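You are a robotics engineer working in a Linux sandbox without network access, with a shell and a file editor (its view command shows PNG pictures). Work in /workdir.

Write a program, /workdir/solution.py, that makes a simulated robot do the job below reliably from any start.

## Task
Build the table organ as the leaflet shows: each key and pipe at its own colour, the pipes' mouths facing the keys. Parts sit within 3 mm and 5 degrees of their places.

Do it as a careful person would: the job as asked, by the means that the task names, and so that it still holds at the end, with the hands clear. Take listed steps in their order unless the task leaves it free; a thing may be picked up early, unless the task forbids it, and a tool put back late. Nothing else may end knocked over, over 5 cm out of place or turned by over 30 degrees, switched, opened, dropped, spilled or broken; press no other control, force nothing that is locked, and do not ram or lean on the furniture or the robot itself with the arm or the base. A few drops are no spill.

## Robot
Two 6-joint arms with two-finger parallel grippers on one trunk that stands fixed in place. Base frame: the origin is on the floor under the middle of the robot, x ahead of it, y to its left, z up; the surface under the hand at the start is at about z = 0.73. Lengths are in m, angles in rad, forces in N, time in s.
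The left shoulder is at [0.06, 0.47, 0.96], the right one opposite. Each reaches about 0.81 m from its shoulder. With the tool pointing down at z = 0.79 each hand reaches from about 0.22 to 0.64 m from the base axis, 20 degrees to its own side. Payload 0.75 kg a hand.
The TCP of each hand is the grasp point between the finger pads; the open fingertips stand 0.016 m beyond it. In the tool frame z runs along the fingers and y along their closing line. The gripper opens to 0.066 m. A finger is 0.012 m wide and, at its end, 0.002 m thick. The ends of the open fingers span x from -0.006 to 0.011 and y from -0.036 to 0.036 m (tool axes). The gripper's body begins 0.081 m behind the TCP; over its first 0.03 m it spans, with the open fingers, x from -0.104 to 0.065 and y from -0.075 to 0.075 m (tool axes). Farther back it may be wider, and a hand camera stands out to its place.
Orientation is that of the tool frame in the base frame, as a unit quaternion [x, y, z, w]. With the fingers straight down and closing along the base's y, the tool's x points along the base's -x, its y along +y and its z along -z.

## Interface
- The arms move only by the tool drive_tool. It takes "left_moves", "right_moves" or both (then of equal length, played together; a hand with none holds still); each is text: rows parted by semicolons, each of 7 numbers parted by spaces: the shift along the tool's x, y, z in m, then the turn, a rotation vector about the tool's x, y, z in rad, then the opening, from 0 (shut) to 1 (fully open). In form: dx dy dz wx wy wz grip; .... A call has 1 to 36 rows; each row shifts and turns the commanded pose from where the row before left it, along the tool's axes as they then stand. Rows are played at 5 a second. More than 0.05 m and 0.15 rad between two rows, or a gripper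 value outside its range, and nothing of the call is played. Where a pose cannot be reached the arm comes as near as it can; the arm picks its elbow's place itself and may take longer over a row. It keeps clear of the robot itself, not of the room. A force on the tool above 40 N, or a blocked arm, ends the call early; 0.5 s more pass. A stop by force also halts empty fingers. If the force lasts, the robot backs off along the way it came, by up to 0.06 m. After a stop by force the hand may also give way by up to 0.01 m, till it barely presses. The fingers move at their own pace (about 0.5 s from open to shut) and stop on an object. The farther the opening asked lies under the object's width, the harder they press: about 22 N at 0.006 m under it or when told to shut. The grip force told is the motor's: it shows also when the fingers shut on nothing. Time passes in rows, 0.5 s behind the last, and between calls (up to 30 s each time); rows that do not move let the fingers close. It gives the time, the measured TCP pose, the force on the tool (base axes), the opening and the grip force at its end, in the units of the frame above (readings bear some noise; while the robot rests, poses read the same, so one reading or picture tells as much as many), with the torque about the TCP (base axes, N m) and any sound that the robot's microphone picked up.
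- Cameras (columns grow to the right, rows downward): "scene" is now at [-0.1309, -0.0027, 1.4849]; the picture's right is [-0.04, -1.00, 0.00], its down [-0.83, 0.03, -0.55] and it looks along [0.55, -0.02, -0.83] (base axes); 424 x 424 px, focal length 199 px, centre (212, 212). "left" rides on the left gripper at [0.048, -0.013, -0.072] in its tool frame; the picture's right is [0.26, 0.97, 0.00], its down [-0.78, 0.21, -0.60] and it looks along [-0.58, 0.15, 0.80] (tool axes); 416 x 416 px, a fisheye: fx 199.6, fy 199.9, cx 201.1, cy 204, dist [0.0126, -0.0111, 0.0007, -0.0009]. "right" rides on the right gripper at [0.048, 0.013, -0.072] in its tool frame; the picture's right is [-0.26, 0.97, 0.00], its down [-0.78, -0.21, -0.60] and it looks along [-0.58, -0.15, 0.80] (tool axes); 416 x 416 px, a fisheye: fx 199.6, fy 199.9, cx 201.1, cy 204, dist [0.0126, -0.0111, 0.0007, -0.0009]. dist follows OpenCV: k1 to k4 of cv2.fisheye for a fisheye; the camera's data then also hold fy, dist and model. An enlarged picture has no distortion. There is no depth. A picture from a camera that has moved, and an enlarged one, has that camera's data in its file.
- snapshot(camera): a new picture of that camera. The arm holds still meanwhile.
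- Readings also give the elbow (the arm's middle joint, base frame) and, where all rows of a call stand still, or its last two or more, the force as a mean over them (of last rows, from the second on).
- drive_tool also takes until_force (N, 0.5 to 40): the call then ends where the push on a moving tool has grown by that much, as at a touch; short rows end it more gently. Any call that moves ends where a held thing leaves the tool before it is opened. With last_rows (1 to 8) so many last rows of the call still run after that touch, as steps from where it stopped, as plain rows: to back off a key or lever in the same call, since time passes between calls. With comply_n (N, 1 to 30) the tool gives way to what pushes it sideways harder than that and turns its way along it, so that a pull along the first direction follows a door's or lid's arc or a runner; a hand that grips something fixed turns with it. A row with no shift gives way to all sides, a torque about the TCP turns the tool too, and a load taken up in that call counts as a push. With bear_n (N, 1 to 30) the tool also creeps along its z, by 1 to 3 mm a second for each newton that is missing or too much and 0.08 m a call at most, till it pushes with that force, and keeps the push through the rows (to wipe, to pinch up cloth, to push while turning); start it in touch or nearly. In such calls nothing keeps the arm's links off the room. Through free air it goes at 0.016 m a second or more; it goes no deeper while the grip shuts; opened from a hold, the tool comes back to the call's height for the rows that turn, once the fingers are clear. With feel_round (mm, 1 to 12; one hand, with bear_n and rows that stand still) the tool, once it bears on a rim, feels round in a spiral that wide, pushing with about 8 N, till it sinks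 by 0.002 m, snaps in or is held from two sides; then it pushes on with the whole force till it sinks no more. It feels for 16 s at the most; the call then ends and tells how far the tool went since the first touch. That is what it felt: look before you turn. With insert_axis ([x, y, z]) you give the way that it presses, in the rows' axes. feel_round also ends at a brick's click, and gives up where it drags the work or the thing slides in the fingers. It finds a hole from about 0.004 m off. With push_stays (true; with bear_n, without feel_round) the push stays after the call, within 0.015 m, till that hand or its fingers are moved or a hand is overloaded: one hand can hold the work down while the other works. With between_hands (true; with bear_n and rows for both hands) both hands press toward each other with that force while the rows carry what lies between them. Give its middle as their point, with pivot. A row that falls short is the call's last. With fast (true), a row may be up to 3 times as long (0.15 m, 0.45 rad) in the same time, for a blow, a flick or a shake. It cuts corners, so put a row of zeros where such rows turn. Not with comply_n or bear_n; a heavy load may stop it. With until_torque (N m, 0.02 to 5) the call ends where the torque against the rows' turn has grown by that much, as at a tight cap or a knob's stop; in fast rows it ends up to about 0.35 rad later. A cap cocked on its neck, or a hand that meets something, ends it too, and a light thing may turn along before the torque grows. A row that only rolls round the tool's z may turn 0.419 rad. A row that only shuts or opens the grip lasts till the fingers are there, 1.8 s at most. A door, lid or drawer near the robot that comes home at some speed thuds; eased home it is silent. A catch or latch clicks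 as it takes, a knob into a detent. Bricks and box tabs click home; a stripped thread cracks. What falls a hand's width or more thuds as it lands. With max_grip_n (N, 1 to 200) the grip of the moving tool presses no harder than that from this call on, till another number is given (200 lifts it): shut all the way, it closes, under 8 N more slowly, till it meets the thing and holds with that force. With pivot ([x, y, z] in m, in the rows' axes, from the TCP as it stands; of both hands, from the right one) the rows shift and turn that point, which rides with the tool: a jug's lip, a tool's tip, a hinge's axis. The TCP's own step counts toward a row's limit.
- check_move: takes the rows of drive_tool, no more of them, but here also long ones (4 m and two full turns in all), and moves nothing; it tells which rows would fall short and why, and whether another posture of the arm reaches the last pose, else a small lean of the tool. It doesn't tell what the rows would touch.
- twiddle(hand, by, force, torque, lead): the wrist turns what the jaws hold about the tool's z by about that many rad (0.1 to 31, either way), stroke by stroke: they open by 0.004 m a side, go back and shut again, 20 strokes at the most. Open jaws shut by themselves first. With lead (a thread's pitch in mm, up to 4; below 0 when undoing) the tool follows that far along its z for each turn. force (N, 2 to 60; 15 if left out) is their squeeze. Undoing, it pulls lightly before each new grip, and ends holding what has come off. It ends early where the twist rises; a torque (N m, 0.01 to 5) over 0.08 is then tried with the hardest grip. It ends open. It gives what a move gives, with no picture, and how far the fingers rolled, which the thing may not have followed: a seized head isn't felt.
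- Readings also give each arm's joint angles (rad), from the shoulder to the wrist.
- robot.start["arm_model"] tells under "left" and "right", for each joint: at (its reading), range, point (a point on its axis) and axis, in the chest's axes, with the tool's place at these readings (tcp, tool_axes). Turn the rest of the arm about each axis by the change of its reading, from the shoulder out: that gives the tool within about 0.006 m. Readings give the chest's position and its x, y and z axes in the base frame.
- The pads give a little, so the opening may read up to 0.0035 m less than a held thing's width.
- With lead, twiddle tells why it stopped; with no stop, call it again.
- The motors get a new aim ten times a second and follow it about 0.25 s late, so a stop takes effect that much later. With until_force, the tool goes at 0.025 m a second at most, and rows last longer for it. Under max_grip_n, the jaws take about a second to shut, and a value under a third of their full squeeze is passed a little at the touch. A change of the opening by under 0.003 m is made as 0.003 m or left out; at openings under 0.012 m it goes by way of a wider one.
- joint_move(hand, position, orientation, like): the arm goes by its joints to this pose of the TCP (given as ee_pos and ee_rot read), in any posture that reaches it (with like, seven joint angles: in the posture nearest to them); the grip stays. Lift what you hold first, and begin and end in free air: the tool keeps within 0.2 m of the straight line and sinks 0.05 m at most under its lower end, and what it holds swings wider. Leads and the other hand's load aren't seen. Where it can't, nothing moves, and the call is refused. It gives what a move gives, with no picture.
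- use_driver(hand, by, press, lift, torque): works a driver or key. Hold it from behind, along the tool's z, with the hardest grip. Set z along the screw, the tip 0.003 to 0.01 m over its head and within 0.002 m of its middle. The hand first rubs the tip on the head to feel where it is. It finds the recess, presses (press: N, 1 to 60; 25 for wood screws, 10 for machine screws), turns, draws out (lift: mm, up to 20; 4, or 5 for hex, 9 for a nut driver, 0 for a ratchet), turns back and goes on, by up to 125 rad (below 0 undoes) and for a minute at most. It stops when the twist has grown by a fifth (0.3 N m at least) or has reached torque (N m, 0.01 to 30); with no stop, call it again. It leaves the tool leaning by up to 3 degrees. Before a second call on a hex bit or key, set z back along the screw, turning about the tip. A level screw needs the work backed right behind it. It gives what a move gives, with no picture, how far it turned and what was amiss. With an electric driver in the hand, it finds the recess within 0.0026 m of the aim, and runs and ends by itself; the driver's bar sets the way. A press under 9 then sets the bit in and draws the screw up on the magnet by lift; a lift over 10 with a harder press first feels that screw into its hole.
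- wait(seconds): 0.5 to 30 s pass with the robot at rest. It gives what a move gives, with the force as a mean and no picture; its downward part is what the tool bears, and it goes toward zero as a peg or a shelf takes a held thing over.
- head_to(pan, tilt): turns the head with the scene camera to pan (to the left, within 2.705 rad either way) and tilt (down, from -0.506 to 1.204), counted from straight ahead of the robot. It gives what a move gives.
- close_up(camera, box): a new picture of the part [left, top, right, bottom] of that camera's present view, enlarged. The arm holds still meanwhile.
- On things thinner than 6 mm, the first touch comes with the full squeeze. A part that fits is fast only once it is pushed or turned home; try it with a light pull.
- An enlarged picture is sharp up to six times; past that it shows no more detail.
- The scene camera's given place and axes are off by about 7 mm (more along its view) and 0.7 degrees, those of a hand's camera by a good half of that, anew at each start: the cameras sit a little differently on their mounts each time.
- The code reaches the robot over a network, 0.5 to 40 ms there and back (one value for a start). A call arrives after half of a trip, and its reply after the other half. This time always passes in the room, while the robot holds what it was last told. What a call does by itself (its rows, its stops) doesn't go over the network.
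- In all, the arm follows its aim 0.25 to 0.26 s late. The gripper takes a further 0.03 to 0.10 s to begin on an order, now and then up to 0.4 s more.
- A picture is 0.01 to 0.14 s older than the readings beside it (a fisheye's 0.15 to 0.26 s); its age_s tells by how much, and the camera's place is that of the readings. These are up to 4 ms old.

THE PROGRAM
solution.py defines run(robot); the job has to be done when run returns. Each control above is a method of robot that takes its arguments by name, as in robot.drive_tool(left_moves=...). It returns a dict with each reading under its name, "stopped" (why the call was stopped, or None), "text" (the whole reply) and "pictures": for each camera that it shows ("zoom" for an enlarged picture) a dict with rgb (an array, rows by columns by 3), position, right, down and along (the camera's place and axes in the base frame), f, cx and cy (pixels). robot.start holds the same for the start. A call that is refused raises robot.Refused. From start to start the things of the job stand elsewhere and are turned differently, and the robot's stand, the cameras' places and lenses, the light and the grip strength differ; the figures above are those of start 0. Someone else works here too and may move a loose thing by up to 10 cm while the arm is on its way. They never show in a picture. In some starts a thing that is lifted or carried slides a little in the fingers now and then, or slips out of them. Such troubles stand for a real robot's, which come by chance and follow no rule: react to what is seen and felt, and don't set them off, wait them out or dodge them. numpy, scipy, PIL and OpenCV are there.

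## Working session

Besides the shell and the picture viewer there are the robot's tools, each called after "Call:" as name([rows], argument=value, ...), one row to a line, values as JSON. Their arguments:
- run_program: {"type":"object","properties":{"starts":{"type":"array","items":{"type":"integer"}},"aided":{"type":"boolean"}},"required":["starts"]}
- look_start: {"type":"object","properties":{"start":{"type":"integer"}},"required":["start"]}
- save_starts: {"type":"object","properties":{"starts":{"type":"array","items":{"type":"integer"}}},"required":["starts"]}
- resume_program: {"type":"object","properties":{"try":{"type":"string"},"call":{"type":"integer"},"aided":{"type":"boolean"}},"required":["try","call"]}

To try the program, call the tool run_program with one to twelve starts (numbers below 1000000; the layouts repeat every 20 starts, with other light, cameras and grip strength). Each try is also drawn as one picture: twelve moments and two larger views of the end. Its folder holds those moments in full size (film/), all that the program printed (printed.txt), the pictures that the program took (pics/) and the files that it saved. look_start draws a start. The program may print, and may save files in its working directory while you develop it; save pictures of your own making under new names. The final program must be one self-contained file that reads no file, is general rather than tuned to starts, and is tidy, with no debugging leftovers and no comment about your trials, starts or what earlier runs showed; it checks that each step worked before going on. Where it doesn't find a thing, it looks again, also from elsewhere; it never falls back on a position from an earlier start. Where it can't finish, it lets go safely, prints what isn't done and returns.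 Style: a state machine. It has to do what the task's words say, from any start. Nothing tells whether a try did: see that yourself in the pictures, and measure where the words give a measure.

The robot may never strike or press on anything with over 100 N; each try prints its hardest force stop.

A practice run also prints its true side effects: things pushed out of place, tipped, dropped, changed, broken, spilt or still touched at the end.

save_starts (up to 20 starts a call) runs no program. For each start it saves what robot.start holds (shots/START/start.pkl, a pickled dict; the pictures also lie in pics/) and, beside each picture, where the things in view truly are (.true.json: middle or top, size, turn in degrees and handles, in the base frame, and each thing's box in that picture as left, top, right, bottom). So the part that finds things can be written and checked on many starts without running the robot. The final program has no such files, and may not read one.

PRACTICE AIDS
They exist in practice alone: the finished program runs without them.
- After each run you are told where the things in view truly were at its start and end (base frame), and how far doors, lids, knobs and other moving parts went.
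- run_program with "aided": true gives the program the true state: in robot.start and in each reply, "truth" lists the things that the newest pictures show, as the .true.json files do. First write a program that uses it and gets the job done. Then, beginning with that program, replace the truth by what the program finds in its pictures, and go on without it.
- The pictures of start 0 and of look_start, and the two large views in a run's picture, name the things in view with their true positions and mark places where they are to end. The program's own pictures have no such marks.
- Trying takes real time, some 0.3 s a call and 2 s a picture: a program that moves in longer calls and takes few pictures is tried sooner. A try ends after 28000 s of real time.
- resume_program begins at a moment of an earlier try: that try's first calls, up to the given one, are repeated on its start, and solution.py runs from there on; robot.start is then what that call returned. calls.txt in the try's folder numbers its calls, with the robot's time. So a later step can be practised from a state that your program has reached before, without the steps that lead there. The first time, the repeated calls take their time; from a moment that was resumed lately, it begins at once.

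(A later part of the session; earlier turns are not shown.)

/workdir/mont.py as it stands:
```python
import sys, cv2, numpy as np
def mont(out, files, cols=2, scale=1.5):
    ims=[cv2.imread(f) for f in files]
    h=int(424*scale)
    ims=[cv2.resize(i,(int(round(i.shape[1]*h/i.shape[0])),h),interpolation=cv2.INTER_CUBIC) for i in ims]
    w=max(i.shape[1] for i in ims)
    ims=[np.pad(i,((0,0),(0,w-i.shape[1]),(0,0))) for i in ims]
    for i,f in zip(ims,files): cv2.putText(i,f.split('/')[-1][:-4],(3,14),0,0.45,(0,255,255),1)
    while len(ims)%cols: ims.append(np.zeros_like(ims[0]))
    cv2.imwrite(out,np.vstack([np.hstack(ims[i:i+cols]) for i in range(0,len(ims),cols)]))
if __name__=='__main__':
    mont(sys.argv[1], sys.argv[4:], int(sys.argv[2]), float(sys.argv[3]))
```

View /workdir/tmp/a.png

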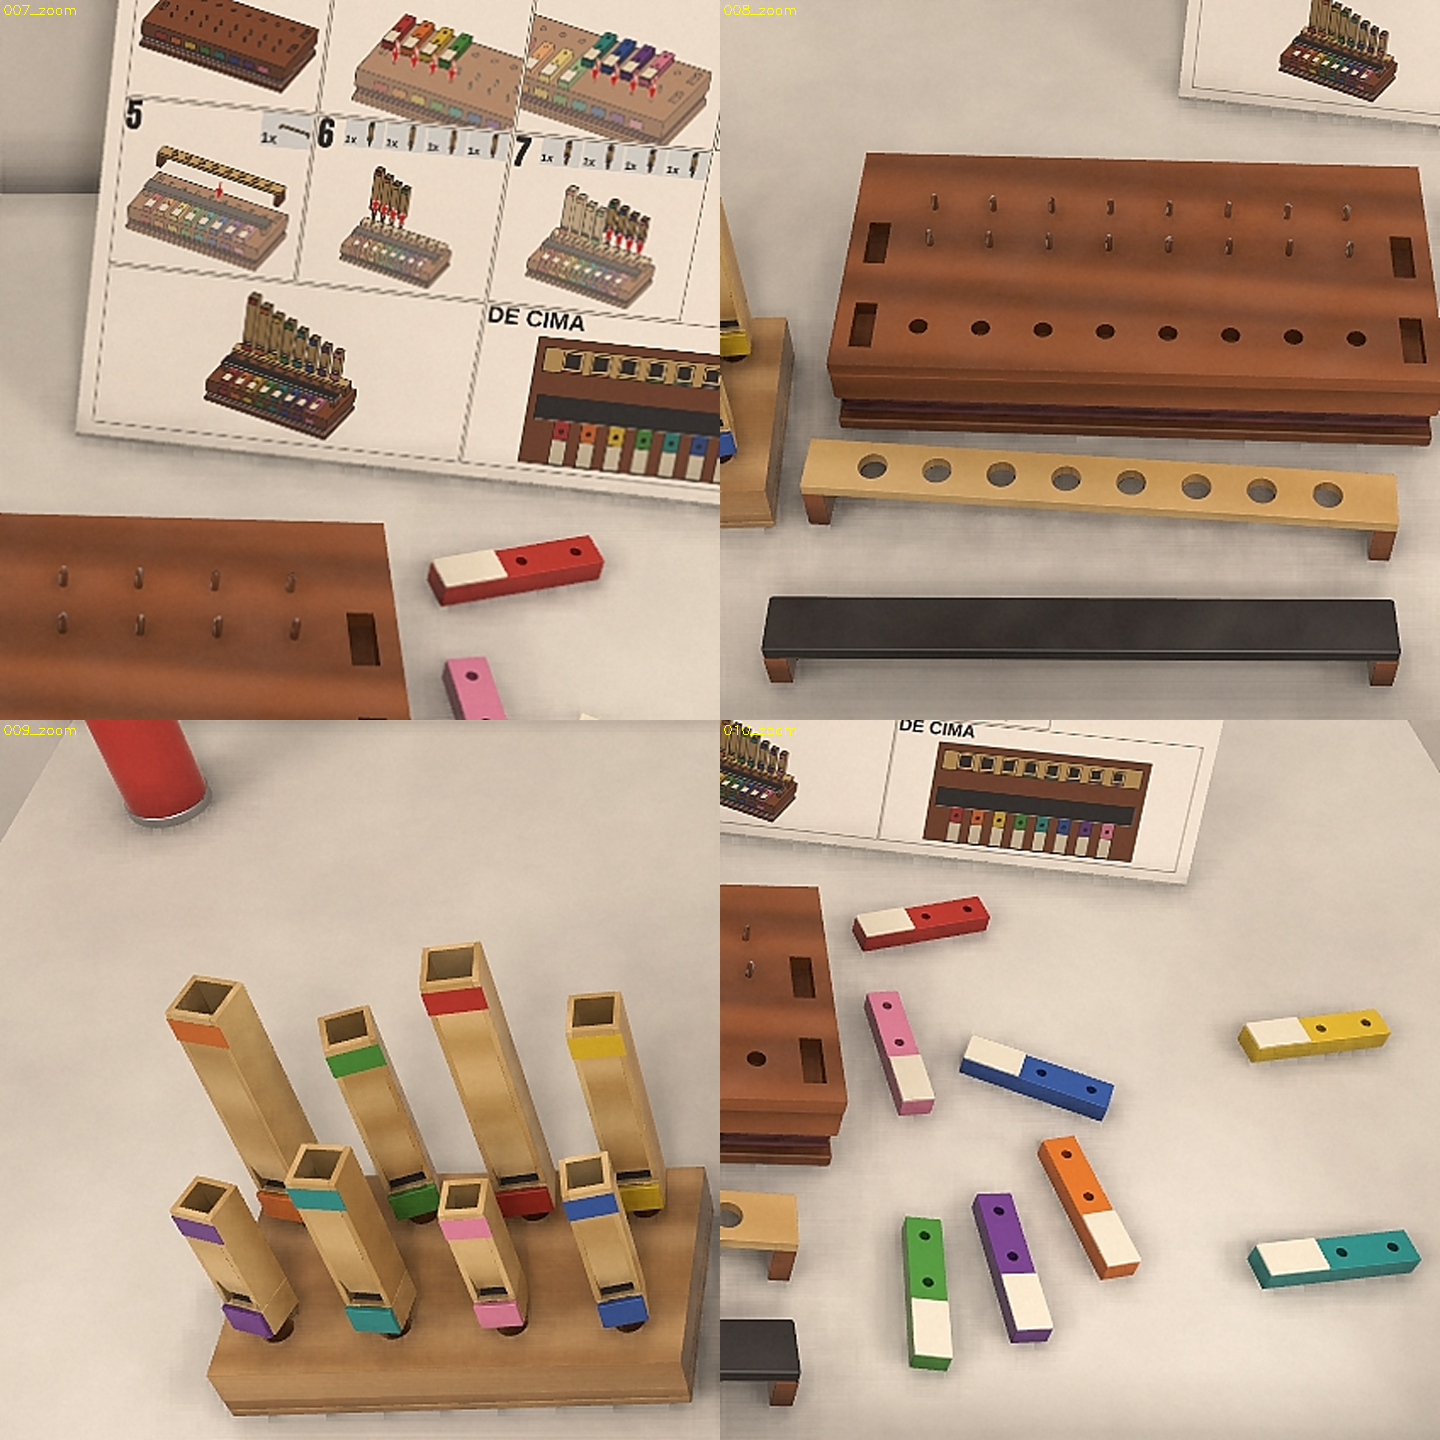

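```bash
cd /workdir; python3 - <<'EOF'
import json,glob
for s in range(20):
    T={}
    for c in ('scene','left','right'):
        for t in json.load(open(f'shots/{s}/pics/000_{c}.true.json'))['things']: T[t['name']]=t
    print('--',s,len(T))
    for n in ('organ wind chest','black key rail','pipe rack board'):
        if n in T: print('  ',n[:11],T[n]['centre'],T[n]['yaw'],T[n]['size'],end=';')
    print()
    print('   keys',' '.join(f"{n.split()[0][:3]}({t['centre'][0]:.2f},{t['centre'][1]:.2f},{t['yaw']:.0f})" for n,t in T.items() if n.endswith('organ key')))
    print('   pipes',' '.join(f"{n.split()[0][:3]}({t['centre'][0]:.2f},{t['centre'][1]:.2f},{t['yaw']:.0f})" for n,t in T.items() if n.endswith('pipe')))
    o=[n for n in T if not n.endswith('pipe') and not n.endswith('organ key') and n not in ('organ wind chest','black key rail','pipe rack board')]
    if o: print('   other',o)
EOF
python3 mont.py tmp/a.png 5 0.9 $(for i in $(seq 0 19); do echo shots/$i/pics/000_scene.png; done)
```

```text
-- 0 16
   organ wind  [0.497, -0.026, 0.769] 87.0 [0.35, 0.17, 0.078];   black key r [0.271, 0.009, 0.748] -91.0 [0.328, 0.032, 0.037];   pipe rack b [0.358, -0.001, 0.75] -95.0 [0.328, 0.032, 0.04];
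   keys red(0.60,-0.28,-168) ora(0.37,-0.34,-80) yel(0.50,-0.51,-172) gre(0.32,-0.24,-97) tea(0.34,-0.47,-174) blu(0.47,-0.33,154) pur(0.33,-0.29,-88) pin(0.49,-0.25,-85)
   pipes red(0.45,0.27,-81) ora(0.45,0.39,-103) yel(0.45,0.21,-84) gre(0.45,0.33,-69) tea(0.37,0.33,-95)
-- 1 16
   organ wind  [0.45, -0.051, 0.769] -89.0 [0.35, 0.17, 0.078];   black key r [0.225, 0.056, 0.748] -91.0 [0.328, 0.032, 0.037];   pipe rack b [0.282, 0.026, 0.75] -92.0 [0.328, 0.032, 0.04];
   keys red(0.46,-0.34,-75) ora(0.29,-0.42,-82) yel(0.48,-0.55,108) gre(0.25,-0.19,-91) tea(0.30,-0.50,90) blu(0.43,-0.40,-101) pur(0.33,-0.27,-84) pin(0.45,-0.28,-105)
   pipes red(0.52,0.31,-54) ora(0.46,0.41,-76) yel(0.55,0.26,-57) gre(0.49,0.36,-42) tea(0.43,0.33,-68)
-- 2 16
   organ wind  [0.482, 0.022, 0.769] -92.0 [0.35, 0.17, 0.078];   black key r [0.259, 0.022, 0.748] -91.0 [0.328, 0.032, 0.037];   pipe rack b [0.342, 0.027, 0.75] -85.0 [0.328, 0.032, 0.04];
   keys red(0.53,-0.27,-80) ora(0.46,-0.41,-96) yel(0.51,-0.48,-178) gre(0.36,-0.23,-106) tea(0.28,-0.46,36) blu(0.51,-0.34,-114) pur(0.38,-0.33,-81) pin(0.48,-0.20,-100)
   pipes red(0.55,0.34,-65) ora(0.52,0.45,-87) yel(0.57,0.28,-68) gre(0.53,0.39,-53) tea(0.46,0.37,-79)
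-- 3 16
   organ wind  [0.487, 0.013, 0.769] -91.0 [0.35, 0.17, 0.078];   black key r [0.278, -0.01, 0.748] -89.0 [0.328, 0.032, 0.037];   pipe rack b [0.358, 0.013, 0.75] -90.0 [0.328, 0.032, 0.04];
   keys red(0.45,-0.30,-92) ora(0.35,-0.38,-63) yel(0.49,-0.45,158) gre(0.33,-0.22,110) tea(0.29,-0.49,144) blu(0.56,-0.33,-117) pur(0.30,-0.29,-73) pin(0.56,-0.23,3)
   pipes red(0.47,0.33,-74) ora(0.46,0.45,-96) yel(0.48,0.28,-77) gre(0.46,0.39,-62) tea(0.39,0.38,-88)
-- 4 16
   organ wind  [0.491, -0.014, 0.769] -87.0 [0.35, 0.17, 0.078];   black key r [0.263, -0.049, 0.748] -88.0 [0.328, 0.032, 0.037];   pipe rack b [0.326, 0.024, 0.75] -92.0 [0.328, 0.032, 0.04];
   keys red(0.60,-0.30,-62) ora(0.35,-0.40,-96) yel(0.56,-0.48,-30) gre(0.36,-0.25,-96) tea(0.44,-0.52,109) blu(0.52,-0.33,-12) pur(0.36,-0.31,-82) pin(0.48,-0.23,76)
   pipes red(0.59,0.31,-89) ora(0.60,0.42,-111) yel(0.58,0.25,-92) gre(0.59,0.36,-77) tea(0.52,0.37,-103)
-- 5 16
   organ wind  [0.493, -0.05, 0.769] -90.0 [0.35, 0.17, 0.078];   black key r [0.265, -0.043, 0.748] -96.0 [0.328, 0.032, 0.037];   pipe rack b [0.352, -0.054, 0.75] -98.0 [0.328, 0.032, 0.04];
   keys red(0.49,-0.34,-112) ora(0.38,-0.39,-99) yel(0.42,-0.53,-41) gre(0.36,-0.26,88) tea(0.28,-0.38,-8) blu(0.49,-0.45,179) pur(0.37,-0.33,-97) pin(0.47,-0.27,78)
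   pipes red(0.46,0.23,-88) ora(0.47,0.35,-110) yel(0.45,0.17,-91) gre(0.46,0.29,-76) tea(0.39,0.29,-102)
-- 6 16
   organ wind  [0.479, 0.02, 0.769] -92.0 [0.35, 0.17, 0.078];   black key r [0.266, -0.018, 0.748] -95.0 [0.328, 0.032, 0.037];   pipe rack b [0.346, 0.0, 0.75] -91.0 [0.328, 0.032, 0.04];
   keys red(0.50,-0.26,-73) ora(0.43,-0.41,-89) yel(0.53,-0.48,-127) gre(0.34,-0.24,112) tea(0.41,-0.50,-52) blu(0.47,-0.34,-113) pur(0.34,-0.31,-106) pin(0.58,-0.27,171)
   pipes red(0.38,0.30,-108) ora(0.43,0.41,-130) yel(0.36,0.25,-111) gre(0.41,0.35,-96) tea(0.34,0.39,-122)
-- 7 16
   organ wind  [0.507, -0.026, 0.769] -90.0 [0.35, 0.17, 0.078];   black key r [0.269, -0.088, 0.748] -92.0 [0.328, 0.032, 0.037];   pipe rack b [0.333, 0.051, 0.75] -92.0 [0.328, 0.032, 0.04];
   keys red(0.54,-0.34,-73) ora(0.34,-0.45,-168) yel(0.47,-0.48,-147) gre(0.35,-0.18,-77) tea(0.41,-0.47,6) blu(0.36,-0.28,-112) pur(0.41,-0.36,-97) pin(0.54,-0.26,-93)
   pipes red(0.56,0.26,-92) ora(0.58,0.38,-114) yel(0.55,0.20,-95) gre(0.57,0.32,-80) tea(0.50,0.33,-106)
-- 8 16
   organ wind  [0.44, -0.062, 0.769] -93.0 [0.35, 0.17, 0.078];   black key r [0.222, 0.103, 0.748] -87.0 [0.328, 0.032, 0.037];   pipe rack b [0.287, -0.056, 0.75] -87.0 [0.328, 0.032, 0.04];
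   keys red(0.49,-0.34,-107) ora(0.30,-0.41,112) yel(0.50,-0.50,36) gre(0.25,-0.29,-75) tea(0.30,-0.48,-61) blu(0.46,-0.40,-79) pur(0.36,-0.34,-73) pin(0.52,-0.28,75)
   pipes red(0.44,0.27,-80) ora(0.44,0.39,-102) yel(0.44,0.21,-83) gre(0.44,0.33,-68) tea(0.36,0.33,-94)
-- 9 16
   organ wind  [0.617, -0.064, 0.769] 8.0 [0.35, 0.17, 0.078];   black key r [0.315, -0.192, 0.748] -95.0 [0.328, 0.032, 0.037];   pipe rack b [0.398, -0.116, 0.75] -91.0 [0.328, 0.032, 0.04];
   keys red(0.63,-0.42,-69) ora(0.37,-0.51,97) yel(0.61,-0.66,167) gre(0.35,-0.40,-73) tea(0.38,-0.58,57) blu(0.52,-0.58,-36) pur(0.43,-0.45,-93) pin(0.61,-0.28,90)
   pipes red(0.55,0.20,-73) ora(0.53,0.32,-95) yel(0.55,0.14,-76) gre(0.54,0.26,-61) tea(0.47,0.25,-87)
-- 10 16
   organ wind  [0.543, -0.15, 0.769] -93.0 [0.35, 0.17, 0.078];   black key r [0.317, -0.207, 0.748] -90.0 [0.328, 0.032, 0.037];   pipe rack b [0.397, -0.115, 0.75] -87.0 [0.328, 0.032, 0.04];
   keys red(0.67,-0.39,-109) ora(0.32,-0.47,18) yel(0.56,-0.58,-85) gre(0.40,-0.38,-95) tea(0.46,-0.51,50) blu(0.63,-0.51,-45) pur(0.42,-0.43,-77) pin(0.55,-0.42,-90)
   pipes red(0.57,0.15,-111) ora(0.62,0.25,-133) yel(0.54,0.10,-114) gre(0.59,0.20,-99) tea(0.53,0.24,-125)
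-- 11 16
   organ wind  [0.545, 0.056, 0.769] -92.0 [0.35, 0.17, 0.078];   black key r [0.3, 0.068, 0.748] -90.0 [0.328, 0.032, 0.037];   pipe rack b [0.391, 0.055, 0.75] -87.0 [0.328, 0.032, 0.04];
   keys red(0.56,-0.24,-89) ora(0.38,-0.29,-85) yel(0.51,-0.41,50) gre(0.43,-0.17,118) tea(0.35,-0.39,169) blu(0.49,-0.34,-98) pur(0.42,-0.24,-83) pin(0.57,-0.17,-75)
   pipes red(0.47,0.35,-105) ora(0.52,0.46,-127) yel(0.45,0.30,-108) gre(0.50,0.41,-93) tea(0.43,0.43,-119)
-- 12 16
   organ wind  [0.526, -0.037, 0.769] -89.0 [0.35, 0.17, 0.078];   black key r [0.318, 0.0, 0.748] -86.0 [0.328, 0.032, 0.037];   pipe rack b [0.38, 0.002, 0.75] -90.0 [0.328, 0.032, 0.04];
   keys red(0.54,-0.35,-92) ora(0.34,-0.41,-69) yel(0.58,-0.56,53) gre(0.43,-0.28,-50) tea(0.46,-0.58,148) blu(0.48,-0.47,147) pur(0.36,-0.36,-92) pin(0.55,-0.28,-96)
   pipes red(0.60,0.31,-66) ora(0.57,0.42,-88) yel(0.62,0.25,-69) gre(0.59,0.36,-54) tea(0.52,0.34,-80)
-- 13 16
   organ wind  [0.461, -0.056, 0.769] -90.0 [0.35, 0.17, 0.078];   black key r [0.275, -0.03, 0.748] -93.0 [0.328, 0.032, 0.037];   pipe rack b [0.335, -0.059, 0.75] -90.0 [0.328, 0.032, 0.04];
   keys red(0.50,-0.34,-74) ora(0.35,-0.41,-79) yel(0.55,-0.53,140) gre(0.38,-0.28,-91) tea(0.44,-0.52,-99) blu(0.48,-0.39,-93) pur(0.33,-0.35,-82) pin(0.55,-0.28,-78)
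   pipes red(0.58,0.28,-56) ora(0.53,0.38,-78) yel(0.61,0.22,-59) gre(0.56,0.33,-44) tea(0.49,0.29,-70)
-- 14 16
   organ wind  [0.551, 0.0, 0.769] 156.0 [0.35, 0.17, 0.078];   black key r [0.24, 0.034, 0.748] -92.0 [0.328, 0.032, 0.037];   pipe rack b [0.299, -0.08, 0.75] -92.0 [0.328, 0.032, 0.04];
   keys red(0.46,-0.34,-96) ora(0.25,-0.44,176) yel(0.46,-0.45,95) gre(0.28,-0.28,-84) tea(0.44,-0.53,73) blu(0.43,-0.40,-89) pur(0.25,-0.33,-91) pin(0.38,-0.22,-30)
   pipes red(0.40,0.30,-70) ora(0.38,0.41,-92) yel(0.41,0.24,-73) gre(0.39,0.36,-58) tea(0.32,0.34,-84)
-- 15 16
   organ wind  [0.469, 0.015, 0.769] -90.0 [0.35, 0.17, 0.078];   black key r [0.273, 0.045, 0.748] -89.0 [0.328, 0.032, 0.037];   pipe rack b [0.346, -0.025, 0.75] -91.0 [0.328, 0.032, 0.04];
   keys red(0.50,-0.30,-93) ora(0.34,-0.36,-64) yel(0.57,-0.45,-130) gre(0.31,-0.23,-75) tea(0.44,-0.51,-51) blu(0.60,-0.28,-177) pur(0.38,-0.30,-83) pin(0.50,-0.22,-113)
   pipes red(0.60,0.34,-68) ora(0.57,0.46,-90) yel(0.61,0.29,-71) gre(0.58,0.40,-56) tea(0.51,0.38,-82)
-- 16 16
   organ wind  [0.482, 0.014, 0.769] -83.0 [0.35, 0.17, 0.078];   black key r [0.255, -0.033, 0.748] -89.0 [0.328, 0.032, 0.037];   pipe rack b [0.322, -0.031, 0.75] -91.0 [0.328, 0.032, 0.04];
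   keys red(0.49,-0.30,-86) ora(0.40,-0.39,-172) yel(0.56,-0.49,5) gre(0.31,-0.24,-86) tea(0.30,-0.42,-165) blu(0.51,-0.36,-105) pur(0.33,-0.29,-84) pin(0.47,-0.22,-94)
   pipes red(0.49,0.34,-73) ora(0.47,0.46,-95) yel(0.50,0.29,-76) gre(0.48,0.40,-61) tea(0.41,0.39,-87)
-- 17 16
   organ wind  [0.441, -0.097, 0.769] -88.0 [0.35, 0.17, 0.078];   black key r [0.24, -0.09, 0.748] -89.0 [0.328, 0.032, 0.037];   pipe rack b [0.299, -0.12, 0.75] -89.0 [0.328, 0.032, 0.04];
   keys red(0.48,-0.39,-80) ora(0.34,-0.51,-96) yel(0.48,-0.53,-108) gre(0.29,-0.34,-96) tea(0.23,-0.45,-17) blu(0.47,-0.46,-65) pur(0.35,-0.41,-112) pin(0.47,-0.33,-106)
   pipes red(0.36,0.25,-64) ora(0.33,0.36,-86) yel(0.38,0.19,-67) gre(0.34,0.30,-52) tea(0.27,0.28,-78)
-- 18 16
   organ wind  [0.529, -0.015, 0.769] -177.0 [0.35, 0.17, 0.078];   black key r [0.215, 0.072, 0.748] -89.0 [0.328, 0.032, 0.037];   pipe rack b [0.302, -0.027, 0.75] -95.0 [0.328, 0.032, 0.04];
   keys red(0.55,-0.38,10) ora(0.25,-0.39,-117) yel(0.42,-0.53,-125) gre(0.27,-0.29,-134) tea(0.31,-0.53,21) blu(0.44,-0.39,-73) pur(0.39,-0.33,96) pin(0.45,-0.24,-125)
   pipes red(0.55,0.21,-57) ora(0.50,0.32,-79) yel(0.57,0.16,-60) gre(0.52,0.27,-45) tea(0.46,0.24,-71)
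-- 19 16
   organ wind  [0.484, 0.017, 0.769] -88.0 [0.35, 0.17, 0.078];   black key r [0.249, -0.061, 0.748] -90.0 [0.328, 0.032, 0.037];   pipe rack b [0.298, 0.025, 0.75] -91.0 [0.328, 0.032, 0.04];
   keys red(0.60,-0.29,-5) ora(0.31,-0.35,-110) yel(0.55,-0.48,125) gre(0.36,-0.22,100) tea(0.33,-0.40,89) blu(0.55,-0.39,-124) pur(0.43,-0.34,-105) pin(0.47,-0.25,93)
   pipes red(0.51,0.32,-74) ora(0.50,0.44,-96) yel(0.52,0.27,-77) gre(0.51,0.38,-62) tea(0.43,0.37,-88)
```

View /workdir/tmp/a.png

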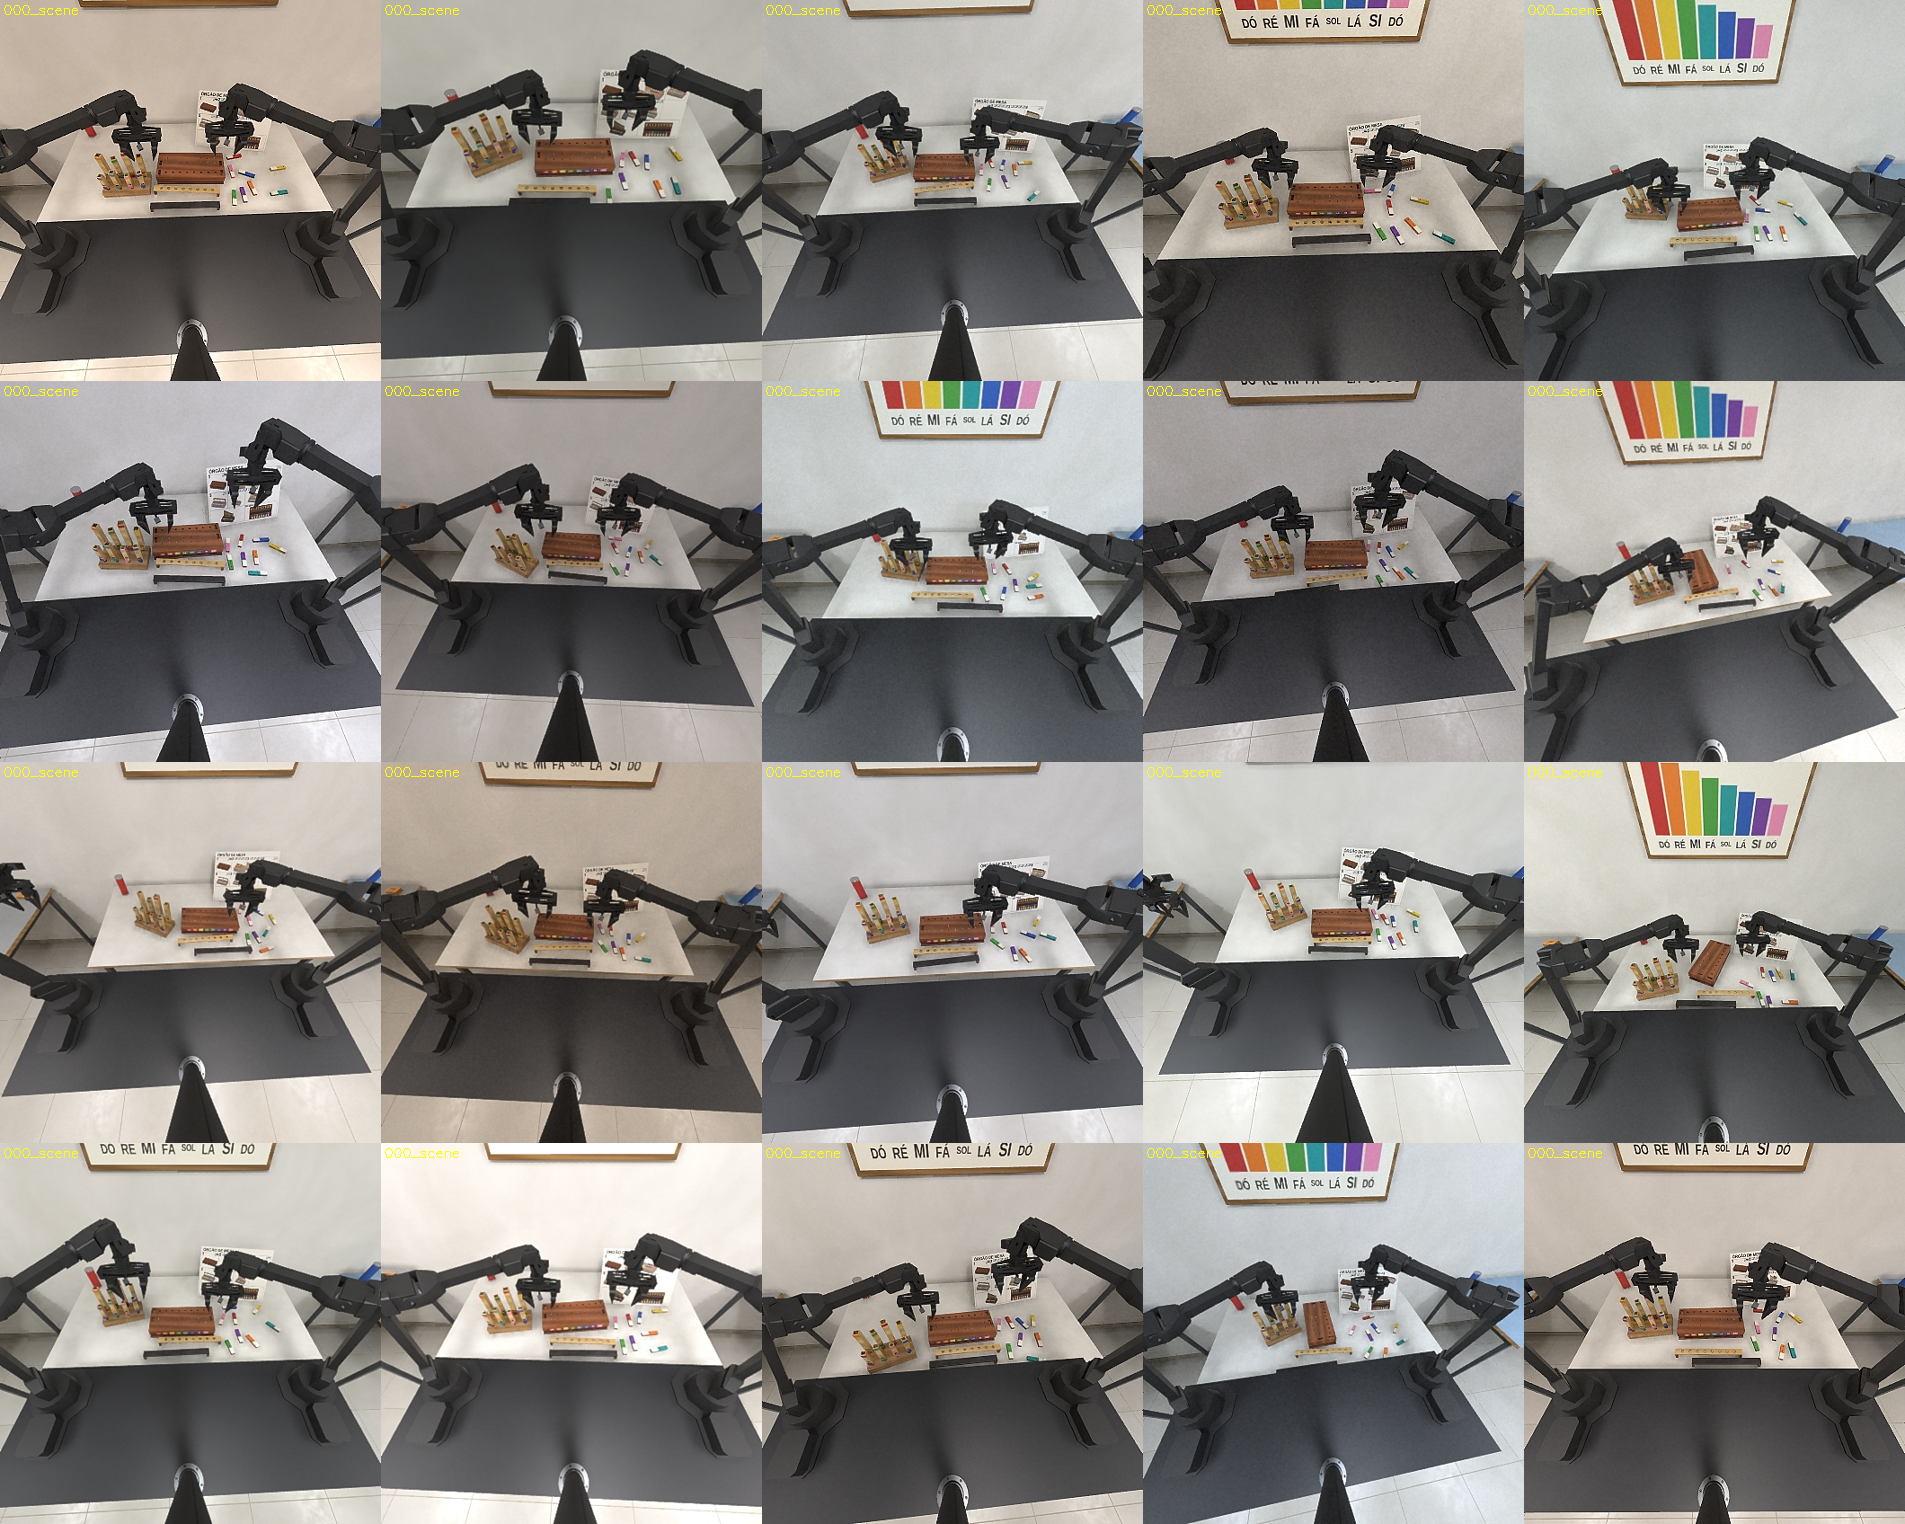

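```bash
cd /workdir; cat > solution.py <<'EOF'
import numpy as np, pickle, time, os
from scipy.spatial.transform import Rotation as Rot
def rows(L): return '; '.join(' '.join('%.5f'%v for v in r) for r in L)
def run(robot):
    print(os.getcwd(), os.listdir('.'), os.cpu_count())
    t0=time.time()
    r = robot.joint_move(hand='left', position=[0.25,0.62,1.05], orientation=[0,1,0,0])
    r = robot.joint_move(hand='right', position=[0.25,-0.62,1.05], orientation=[0,1,0,0])
    r = robot.head_to(pan=0.0, tilt=0.85)
    for box in ([222,130,272,180],[262,135,312,185]):
        r = robot.close_up(camera='scene', box=box)
    print('real',time.time()-t0)
    r = robot.joint_move(hand='right', position=[0.42,-0.12,0.90], orientation=[0,1,0,0])
    def show(tag,r): print(tag, r['t'], r['right_ee_pos'], np.round(np.degrees((Rot.from_quat(r['right_ee_rot'])*Rot.from_quat([0,1,0,0]).inv()).as_rotvec()),2), r['right_contact_force'], r['right_joint angles'], r['stopped'], list(r.get('pictures',{})))
    show('jm',r)
    print(r['text'])
    for i in range(3):
        t0=time.time()
        r=robot.drive_tool(right_moves=rows([[0,0,0,0,0,0,1]])); show('zero %.2f'%(time.time()-t0),r)
    print(r['text'])
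    for ax in range(3):
        for sg in (1,-1):
            for i in range(5):
                d=[0]*6+[1]; d[ax]=sg*0.002
                r=robot.drive_tool(right_moves=rows([d])); show('ax%d %+d'%(ax,sg),r)
    r=robot.wait(seconds=2); show('wait',r)
    t0=time.time()
    r=robot.snapshot(camera='right'); print(time.time()-t0, r['text'], {k:v for k,v in r['pictures']['right'].items() if k!='rgb'}, list(r))
    t0=time.time()
    r=robot.close_up(camera='right',box=[100,100,300,300]); print(time.time()-t0, r['text'], {k:v for k,v in r['pictures']['zoom'].items() if k!='rgb'})
    r=robot.close_up(camera='right',box=[250,30,400,180]); print(time.time()-t0, r['text'], {k:v for k,v in r['pictures']['zoom'].items() if k!='rgb'})
    r=robot.check_move(right_moves=rows([[-0.3,0.3,0,0,0,0,1]])); print(r)
    print([ (t['name']) for t in r.get('truth',[])] if 'truth' in r else None)
    print(robot.start['truth'])
EOF
```

```text
(no output)
```

Call:
run_program(starts=[0], aided=true)

```text
start 0: the program ran to its end; ended at 34 s after 44 calls; force stops 0; side effects: none; picture: runs/004_start0/film.png
truly, at the start (base frame, m): organ wind chest middle [0.497, -0.026, 0.769], turned 87.0 degrees; black key rail middle [0.271, 0.009, 0.748], turned -91.0 degrees; pipe rack board middle [0.358, -0.001, 0.75], turned -95.0 degrees; red organ key middle [0.597, -0.285, 0.738], turned -168.0 degrees; orange organ key middle [0.373, -0.339, 0.738], turned -80.0 degrees; yellow organ key middle [0.498, -0.514, 0.738], turned -172.0 degrees; green organ key middle [0.317, -0.236, 0.738], turned -97.0 degrees; teal organ key middle [0.336, -0.468, 0.738], turned -174.0 degrees; blue organ key middle [0.466, -0.332, 0.738], turned 154.0 degrees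; purple organ key middle [0.333, -0.287, 0.738], turned -88.0 degrees; pink organ key middle [0.488, -0.251, 0.738], turned -85.0 degrees; red lipped organ pipe middle [0.448, 0.271, 0.841], turned -81.0 degrees; orange lipped organ pipe middle [0.445, 0.388, 0.833], turned -103.0 degrees; yellow lipped organ pipe middle [0.449, 0.213, 0.825], turned -84.0 degrees; green lipped organ pipe middle [0.447, 0.329, 0.821], turned -69.0 degrees; teal lipped organ pipe middle [0.374, 0.328, 0.815], turned -95.0 degrees
truly, at the end (base frame, m): organ wind chest middle [0.497, -0.026, 0.769], turned 87.0 degrees; black key rail middle [0.271, 0.009, 0.748], turned -91.0 degrees; pipe rack board middle [0.358, -0.001, 0.75], turned -95.0 degrees; red organ key middle [0.597, -0.285, 0.738], turned -168.0 degrees; orange organ key middle [0.373, -0.339, 0.738], turned -80.0 degrees; yellow organ key middle [0.498, -0.514, 0.738], turned -172.0 degrees; green organ key middle [0.317, -0.236, 0.738], turned -97.0 degrees; teal organ key middle [0.336, -0.468, 0.738], turned -174.0 degrees; blue organ key middle [0.466, -0.332, 0.738], turned 154.0 degrees; purple organ key middle [0.333, -0.287, 0.738], turned -88.0 degrees; pink organ key middle [0.488, -0.251, 0.738], turned -85.0 degrees; red lipped organ pipe middle [0.448, 0.271, 0.841], turned -81.0 degrees; orange lipped organ pipe middle [0.445, 0.388, 0.833], turned -103.0 degrees; yellow lipped organ pipe middle [0.449, 0.213, 0.825], turned -84.0 degrees; green lipped organ pipe middle [0.447, 0.329, 0.821], turned -69.0 degrees; teal lipped organ pipe middle [0.374, 0.328, 0.815], turned -95.0 degrees
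ange lipped organ pipe', 'yellow lipped organ pipe', 'green lipped organ pipe', 'teal lipped organ pipe']
[{'name': 'organ wind chest', 'centre': [0.497, -0.026, 0.769], 'size': [0.35, 0.17, 0.078], 'yaw': 87.0, 'tilt': 0, 'foot_top_z': [0.73, 0.808]}, {'name': 'black key rail', 'centre': [0.271, 0.009, 0.748], 'size': [0.328, 0.032, 0.037], 'yaw': -91.0, 'tilt': 0, 'foot_top_z': [0.73, 0.767]}, {'name': 'pipe rack board', 'centre': [0.358, -0.001, 0.75], 'size': [0.328, 0.032, 0.04], 'yaw': -95.0, 'tilt': 0, 'foot_top_z': [0.73, 0.77]}, {'name': 'red organ key', 'centre': [0.597, -0.285, 0.738], 'size': [0.02, 0.088, 0.016], 'yaw': -168.0, 'tilt': 0, 'foot_top_z': [0.73, 0.746]}, {'name': 'orange organ key', 'centre': [0.373, -0.339, 0.738], 'size': [0.02, 0.088, 0.016], 'yaw': -80.0, 'tilt': 0, 'foot_top_z': [0.73, 0.746]}, {'name': 'yellow organ key', 'centre': [0.498, -0.514, 0.738], 'size': [0.02, 0.088, 0.016], 'yaw': -172.0, 'tilt': 0, 'foot_top_z': [0.73, 0.746]}, {'name': 'green organ key', 'centre': [0.317, -0.236, 0.738], 'size': [0.02, 0.088, 0.016], 'yaw': -97.0, 'tilt': 0, 'foot_top_z': [0.73, 0.746]}, {'name': 'teal organ key', 'centre': [0.336, -0.468, 0.738], 'size': [0.02, 0.088, 0.016], 'yaw': -174.0, 'tilt': 0, 'foot_top_z': [0.73, 0.746]}, {'name': 'blue organ key', 'centre': [0.466, -0.332, 0.738], 'size': [0.02, 0.088, 0.016], 'yaw': 154.0, 'tilt': 0, 'foot_top_z': [0.73, 0.746]}, {'name': 'purple organ key', 'centre': [0.333, -0.287, 0.738], 'size': [0.02, 0.088, 0.016], 'yaw': -88.0, 'tilt': 0, 'foot_top_z': [0.73, 0.746]}, {'name': 'pink organ key', 'centre': [0.488, -0.251, 0.738], 'size': [0.02, 0.088, 0.016], 'yaw': -85.0, 'tilt': 0, 'foot_top_z': [0.73, 0.746]}, {'name': 'red lipped organ pipe', 'centre': [0.448, 0.271, 0.841], 'size': [0.026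, 0.029, 0.21], 'yaw': -81.0, 'tilt': 0, 'foot_top_z': [0.736, 0.946]}, {'name': 'orange lipped organ pipe', 'centre': [0.445, 0.388, 0.833], 'size': [0.025, 0.028, 0.193], 'yaw': -103.0, 'tilt': 0, 'foot_top_z': [0.736, 0.929]}, {'name': 'yellow lipped organ pipe', 'centre': [0.449, 0.213, 0.825], 'size': [0.024, 0.027, 0.178], 'yaw': -84.0, 'tilt': 0, 'foot_top_z': [0.736, 0.914]}, {'name': 'green lipped organ pipe', 'centre': [0.447, 0.329, 0.821], 'size': [0.024, 0.027, 0.171], 'yaw': -69.0, 'tilt': 0, 'foot_top_z': [0.736, 0.907]}, {'name': 'teal lipped organ pipe', 'centre': [0.374, 0.328, 0.815], 'size': [0.023, 0.026, 0.158], 'yaw': -95.0, 'tilt': 0, 'foot_top_z': [0.736, 0.894]}]
```

```bash
cd /workdir; grep -v "^\[{'name\|^left_\|^chest" runs/004_start0/printed.txt | cut -c1-700; ls runs/004_start0/pics | grep png | tr '\n' ' '
```

```text
/workdir/runs/004_start0 ['.link', 'solution.py', 'printed.txt', 'pics'] 2
real 4.333501100540161
jm 8.4 [0.4153, -0.1232, 0.8927] [-1.03  1.03  0.46] [-5.7, -5.3, -0.2] [0.773, 0.579, 0.0, 1.281, 0.0, 1.307, 0.766] None []
t: 8.4
right_ee_pos: [0.4153, -0.1232, 0.8927]
right_ee_rot: [-0.004, 1.0, -0.009, -0.009]
right_contact_force: [-5.7, -5.3, -0.2]
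right_ft_torque: [-0.17, 0.13, 0.04]
right_gripper_width: 0.066
right_grasp_force: 0.0
right_joint angles: [0.773, 0.579, 0.0, 1.281, 0.0, 1.307, 0.766]
right_elbow: [0.2131, -0.3198, 1.1779]
head pan, tilt: [0.002, 0.852]
zero 0.41 9.1 [0.4155, -0.123, 0.8927] [-1.03  1.03  0.46] [-6.6, -5.5, 0.2] [0.773, 0.581, 0.0, 1.279, 0.0, 1.306, 0.766] None []
zero 0.42 9.8 [0.4157, -0.1229, 0.8928] [-1.03  1.03  0.46] [-5.8, -5.9, 0.1] [0.773, 0.581, 0.0, 1.279, 0.0, 1.306, 0.766] None []
zero 0.43 10.5 [0.4158, -0.1228, 0.8928] [-1.03  1.03  0.46] [-5.6, -5.7, -0.6] [0.773, 0.581, 0.0, 1.279, 0.0, 1.306, 0.766] None []
t: 10.5
right_ee_pos: [0.4158, -0.1228, 0.8928]
right_ee_rot: [-0.004, 1.0, -0.009, -0.009]
right_contact_force: [-5.6, -5.7, -0.6]
right_mean force: [-5.87, -5.32, 0.47]
right_ft_torque: [-0.13, 0.1, 0.04]
right_gripper_width: 0.066
right_grasp_force: 0.0
right_joint angles: [0.773, 0.581, 0.0, 1.279, 0.0, 1.306, 0.766]
right_elbow: [0.2131, -0.3198, 1.1779]
right joints allow a turn about the tool's z of: [2.269, -3.84]
head pan, tilt: [0.002, 0.852]
ax0 +1 11.2 [0.4165, -0.1222, 0.893] [-0.8   0.8   0.23] [0.7, 0.9, 2.4] [0.773, 0.581, 0.0, 1.279, 0.0, 1.302, 0.77] None []
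ax0 +1 11.9 [0.4159, -0.1227, 0.8914] [-0.92  0.8   0.11] [3.0, 3.5, 1.1] [0.773, 0.581, 0.0, 1.283, 0.0, 1.299, 0.771] None []
ax0 +1 12.6 [0.4128, -0.1234, 0.888] [-1.15  1.15  0.11] [6.5, 5.1, 0.6] [0.777, 0.581, 0.0, 1.297, 0.0, 1.295, 0.773] None []
ax0 +1 13.3 [0.4103, -0.1227, 0.8864] [-1.26  1.26  0.11] [6.3, 6.1, 0.3] [0.782, 0.581, 0.0, 1.302, 0.0, 1.292, 0.778] None []
ax0 +1 14.0 [0.4088, -0.1228, 0.8843] [-1.37  1.37  0.11] [6.9, 6.2, -0.4] [0.784, 0.581, 0.0, 1.311, 0.0, 1.286, 0.78] None []
ax0 -1 14.7 [0.4088, -0.1229, 0.8844] [-1.37  1.37  0.11] [3.8, 3.4, -1.8] [0.784, 0.581, 0.0, 1.311, 0.0, 1.286, 0.78] None []
ax0 -1 15.4 [0.4101, -0.1239, 0.8843] [-1.37  1.37  0.  ] [-1.2, -0.9, -1.0] [0.78, 0.579, 0.0, 1.311, 0.0, 1.286, 0.778] None []
ax0 -1 16.1 [0.4125, -0.1228, 0.8879] [-1.03  1.15  0.  ] [-4.2, -4.9, -1.6] [0.778, 0.579, 0.0, 1.299, 0.0, 1.292, 0.777] None []
ax0 -1 16.9 [0.4144, -0.1226, 0.8897] [-0.92  0.92  0.  ] [-6.3, -7.0, -1.3] [0.775, 0.579, 0.0, 1.292, 0.0, 1.293, 0.773] None []
ax0 -1 17.6 [0.4166, -0.1221, 0.8917] [-0.8  0.8  0. ] [-7.3, -6.3, -0.2] [0.773, 0.583, 0.0, 1.281, 0.0, 1.297, 0.771] None []
ax1 +1 18.3 [0.4166, -0.1221, 0.8917] [-0.8  0.8  0. ] [-6.3, -6.6, -0.1] [0.773, 0.583, 0.0, 1.281, 0.0, 1.299, 0.771] None []
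ax1 +1 19.0 [0.4174, -0.1198, 0.892] [-0.69  0.69  0.11] [-7.9, -6.7, -0.1] [0.775, 0.59, 0.0, 1.267, 0.0, 1.304, 0.773] None []
ax1 +1 19.7 [0.4175, -0.1178, 0.8922] [-0.8   0.8   0.11] [-6.4, -6.9, -0.7] [0.778, 0.595, 0.0, 1.258, 0.0, 1.309, 0.775] None []
ax1 +1 20.4 [0.4168, -0.1156, 0.8923] [-0.8   0.8   0.11] [-7.6, -7.2, -0.6] [0.782, 0.599, 0.0, 1.25, 0.0, 1.312, 0.778] None []
ax1 +1 21.1 [0.4182, -0.1142, 0.892] [-0.8   0.69  0.11] [-7.2, -7.3, -0.6] [0.782, 0.606, 0.0, 1.239, 0.0, 1.316, 0.78] None []
ax1 -1 21.8 [0.4183, -0.1141, 0.892] [-0.69  0.69  0.11] [-4.7, -5.0, -1.2] [0.782, 0.606, 0.0, 1.239, 0.0, 1.316, 0.78] None []
ax1 -1 22.5 [0.4183, -0.1141, 0.892] [-0.69  0.69  0.11] [2.3, 1.2, 1.1] [0.782, 0.606, 0.0, 1.239, 0.0, 1.316, 0.78] None []
ax1 -1 23.2 [0.4177, -0.1159, 0.8895] [-0.92  0.92  0.11] [3.9, 4.0, 0.8] [0.78, 0.606, 0.0, 1.246, 0.0, 1.312, 0.778] None []
ax1 -1 23.9 [0.4169, -0.1184, 0.8866] [-1.15  1.15  0.11] [5.1, 5.8, 1.0] [0.778, 0.606, 0.0, 1.257, 0.0, 1.309, 0.775] None []
ax1 -1 24.6 [0.4172, -0.1212, 0.8844] [-1.37  1.37  0.  ] [6.9, 7.1, -0.8] [0.773, 0.606, 0.0, 1.265, 0.0, 1.306, 0.771] None []
ax2 +1 25.4 [0.4173, -0.1219, 0.8829] [-1.37  1.37  0.  ] [8.1, 6.9, -0.4] [0.773, 0.606, 0.0, 1.272, 0.0, 1.3, 0.771] None []
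ax2 +1 26.1 [0.4175, -0.1218, 0.8824] [-1.26  1.26  0.  ] [6.4, 6.2, -0.3] [0.773, 0.606, 0.0, 1.274, 0.0, 1.297, 0.771] None []
ax2 +1 26.8 [0.4175, -0.1216, 0.8818] [-1.26  1.15  0.  ] [5.3, 5.2, 0.2] [0.773, 0.606, 0.0, 1.276, 0.0, 1.292, 0.771] None []
ax2 +1 27.5 [0.4184, -0.1221, 0.8813] [-1.15  1.15  0.  ] [3.6, 3.9, 0.3] [0.77, 0.604, 0.0, 1.278, 0.0, 1.288, 0.768] None []
ax2 +1 28.2 [0.4181, -0.1224, 0.8785] [-1.03  1.15  0.  ] [5.3, 4.6, 1.3] [0.77, 0.604, 0.0, 1.288, 0.0, 1.276, 0.768] None []
ax2 -1 28.9 [0.418, -0.1225, 0.8785] [-1.03  1.15  0.  ] [0.4, -0.9, -1.2] [0.77, 0.604, 0.0, 1.288, 0.0, 1.276, 0.768] None []
ax2 -1 29.6 [0.4177, -0.1232, 0.8786] [-1.15  1.15  0.  ] [2.0, 3.1, -1.9] [0.77, 0.604, 0.0, 1.288, 0.0, 1.279, 0.768] None []
ax2 -1 30.3 [0.4161, -0.1245, 0.8788] [-1.6  1.6  0. ] [-1.1, -0.1, -3.9] [0.77, 0.604, 0.0, 1.288, 0.0, 1.29, 0.768] None []
ax2 -1 31.0 [0.4159, -0.1248, 0.8791] [-1.6   1.72  0.  ] [-0.3, -0.5, -3.5] [0.77, 0.604, 0.0, 1.288, 0.0, 1.292, 0.768] None []
ax2 -1 31.7 [0.4156, -0.1247, 0.8803] [-1.72  1.83  0.  ] [0.0, -1.2, -5.0] [0.77, 0.604, 0.0, 1.285, 0.0, 1.299, 0.768] None []
wait 34.2 [0.4159, -0.1246, 0.8811] [-1.72  1.72  0.  ] [1.9, 2.3, -3.6] [0.77, 0.602, 0.0, 1.283, 0.0, 1.299, 0.768] None []
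0.5958786010742188 taken {'position': array([ 0.3696, -0.1101,  0.9546]), 'right': array([ 0.2553,  0.9662, -0.0354]), 'down': array([ 0.7936, -0.1884,  0.5785]), 'along': array([ 0.5522, -0.1758, -0.8149]), 'f': 199.6, 'cx': 201.1, 'cy': 204.0, 'fy': 199.9, 'dist': array([ 0.0126, -0.0111,  0.0007, -0.0009]), 'model': 'fisheye', 'age_s': 0.207} ['stopped', 'text', 'taken', 'truth', 'pictures']
0.3664369583129883 1.71 times; it has an f, cx and cy of its own {'position': array([ 0.3696, -0.1101,  0.9546]), 'right': array([ 0.2553,  0.9662, -0.0354]), 'down': array([ 0.7936, -0.1884,  0.5785]), 'along': array([ 0.5522, -0.1758, -0.8149]), 'f': 342.2, 'cx': 210.6, 'cy': 217.9, 'age_s': 0.217}
0.7630910873413086 1.03 times; it has an f, cx and cy of its own {'position': array([ 0.3696, -0.1101,  0.9546]), 'right': array([ 0.2553,  0.9662, -0.0354]), 'down': array([ 0.7936, -0.1884,  0.5785]), 'along': array([ 0.5522, -0.1758, -0.8149]), 'f': 205.8, 'cx': -25.5, 'cy': 441.1, 'age_s': 0.204}
{'stopped': None, 'text': 'right hand would fall short: row 1 (row 1: the arm is stretched; short by 0.336 m and 0.0 rad; no clear posture reaches the last pose from here)', 'right hand would fall short': 'row 1 (row 1: the arm is stretched; short by 0.336 m and 0.0 rad; no clear posture reaches the last pose from here)', 'truth': [{'name': 'organ wind chest', 'centre': [0.497, -0.026, 0.769], 'size': [0.35, 0.17, 0.078], 'yaw': 87.0, 'tilt': 0, 'foot_top_z': [0.73, 0.808]}, {'name': 'black key rail', 'centre': [0.271, 0.009, 0.748], 'size': [0.328, 0.032, 0.037], 'yaw': -91.0, 'tilt': 0, 'foot_top_z': [0.73, 0.767]}, {'name': 'pipe rack board', 'centre': [0.358, -0.001, 0.75], 'size': [0.32
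['organ wind chest', 'black key rail', 'pipe rack board', 'red organ key', 'orange organ key', 'yellow organ key', 'green organ key', 'teal organ key', 'blue organ key', 'purple organ key', 'pink organ key', 'red lipped organ pipe', 'orange lipped organ pipe', 'yellow lipped organ pipe', 'green lipped organ pipe', 'teal lipped organ pipe']
000_left.png 000_right.png 000_scene.png 005_zoom.png 006_zoom.png 047_right.png 048_zoom.png 049_zoom.png 
```

```bash
cd /workdir; python3 mont.py tmp/a.png 2 1.9 runs/004_start0/pics/00[56]_zoom.png runs/004_start0/pics/047_right.png runs/004_start0/pics/048_zoom.png
```

```text
(no output)
```

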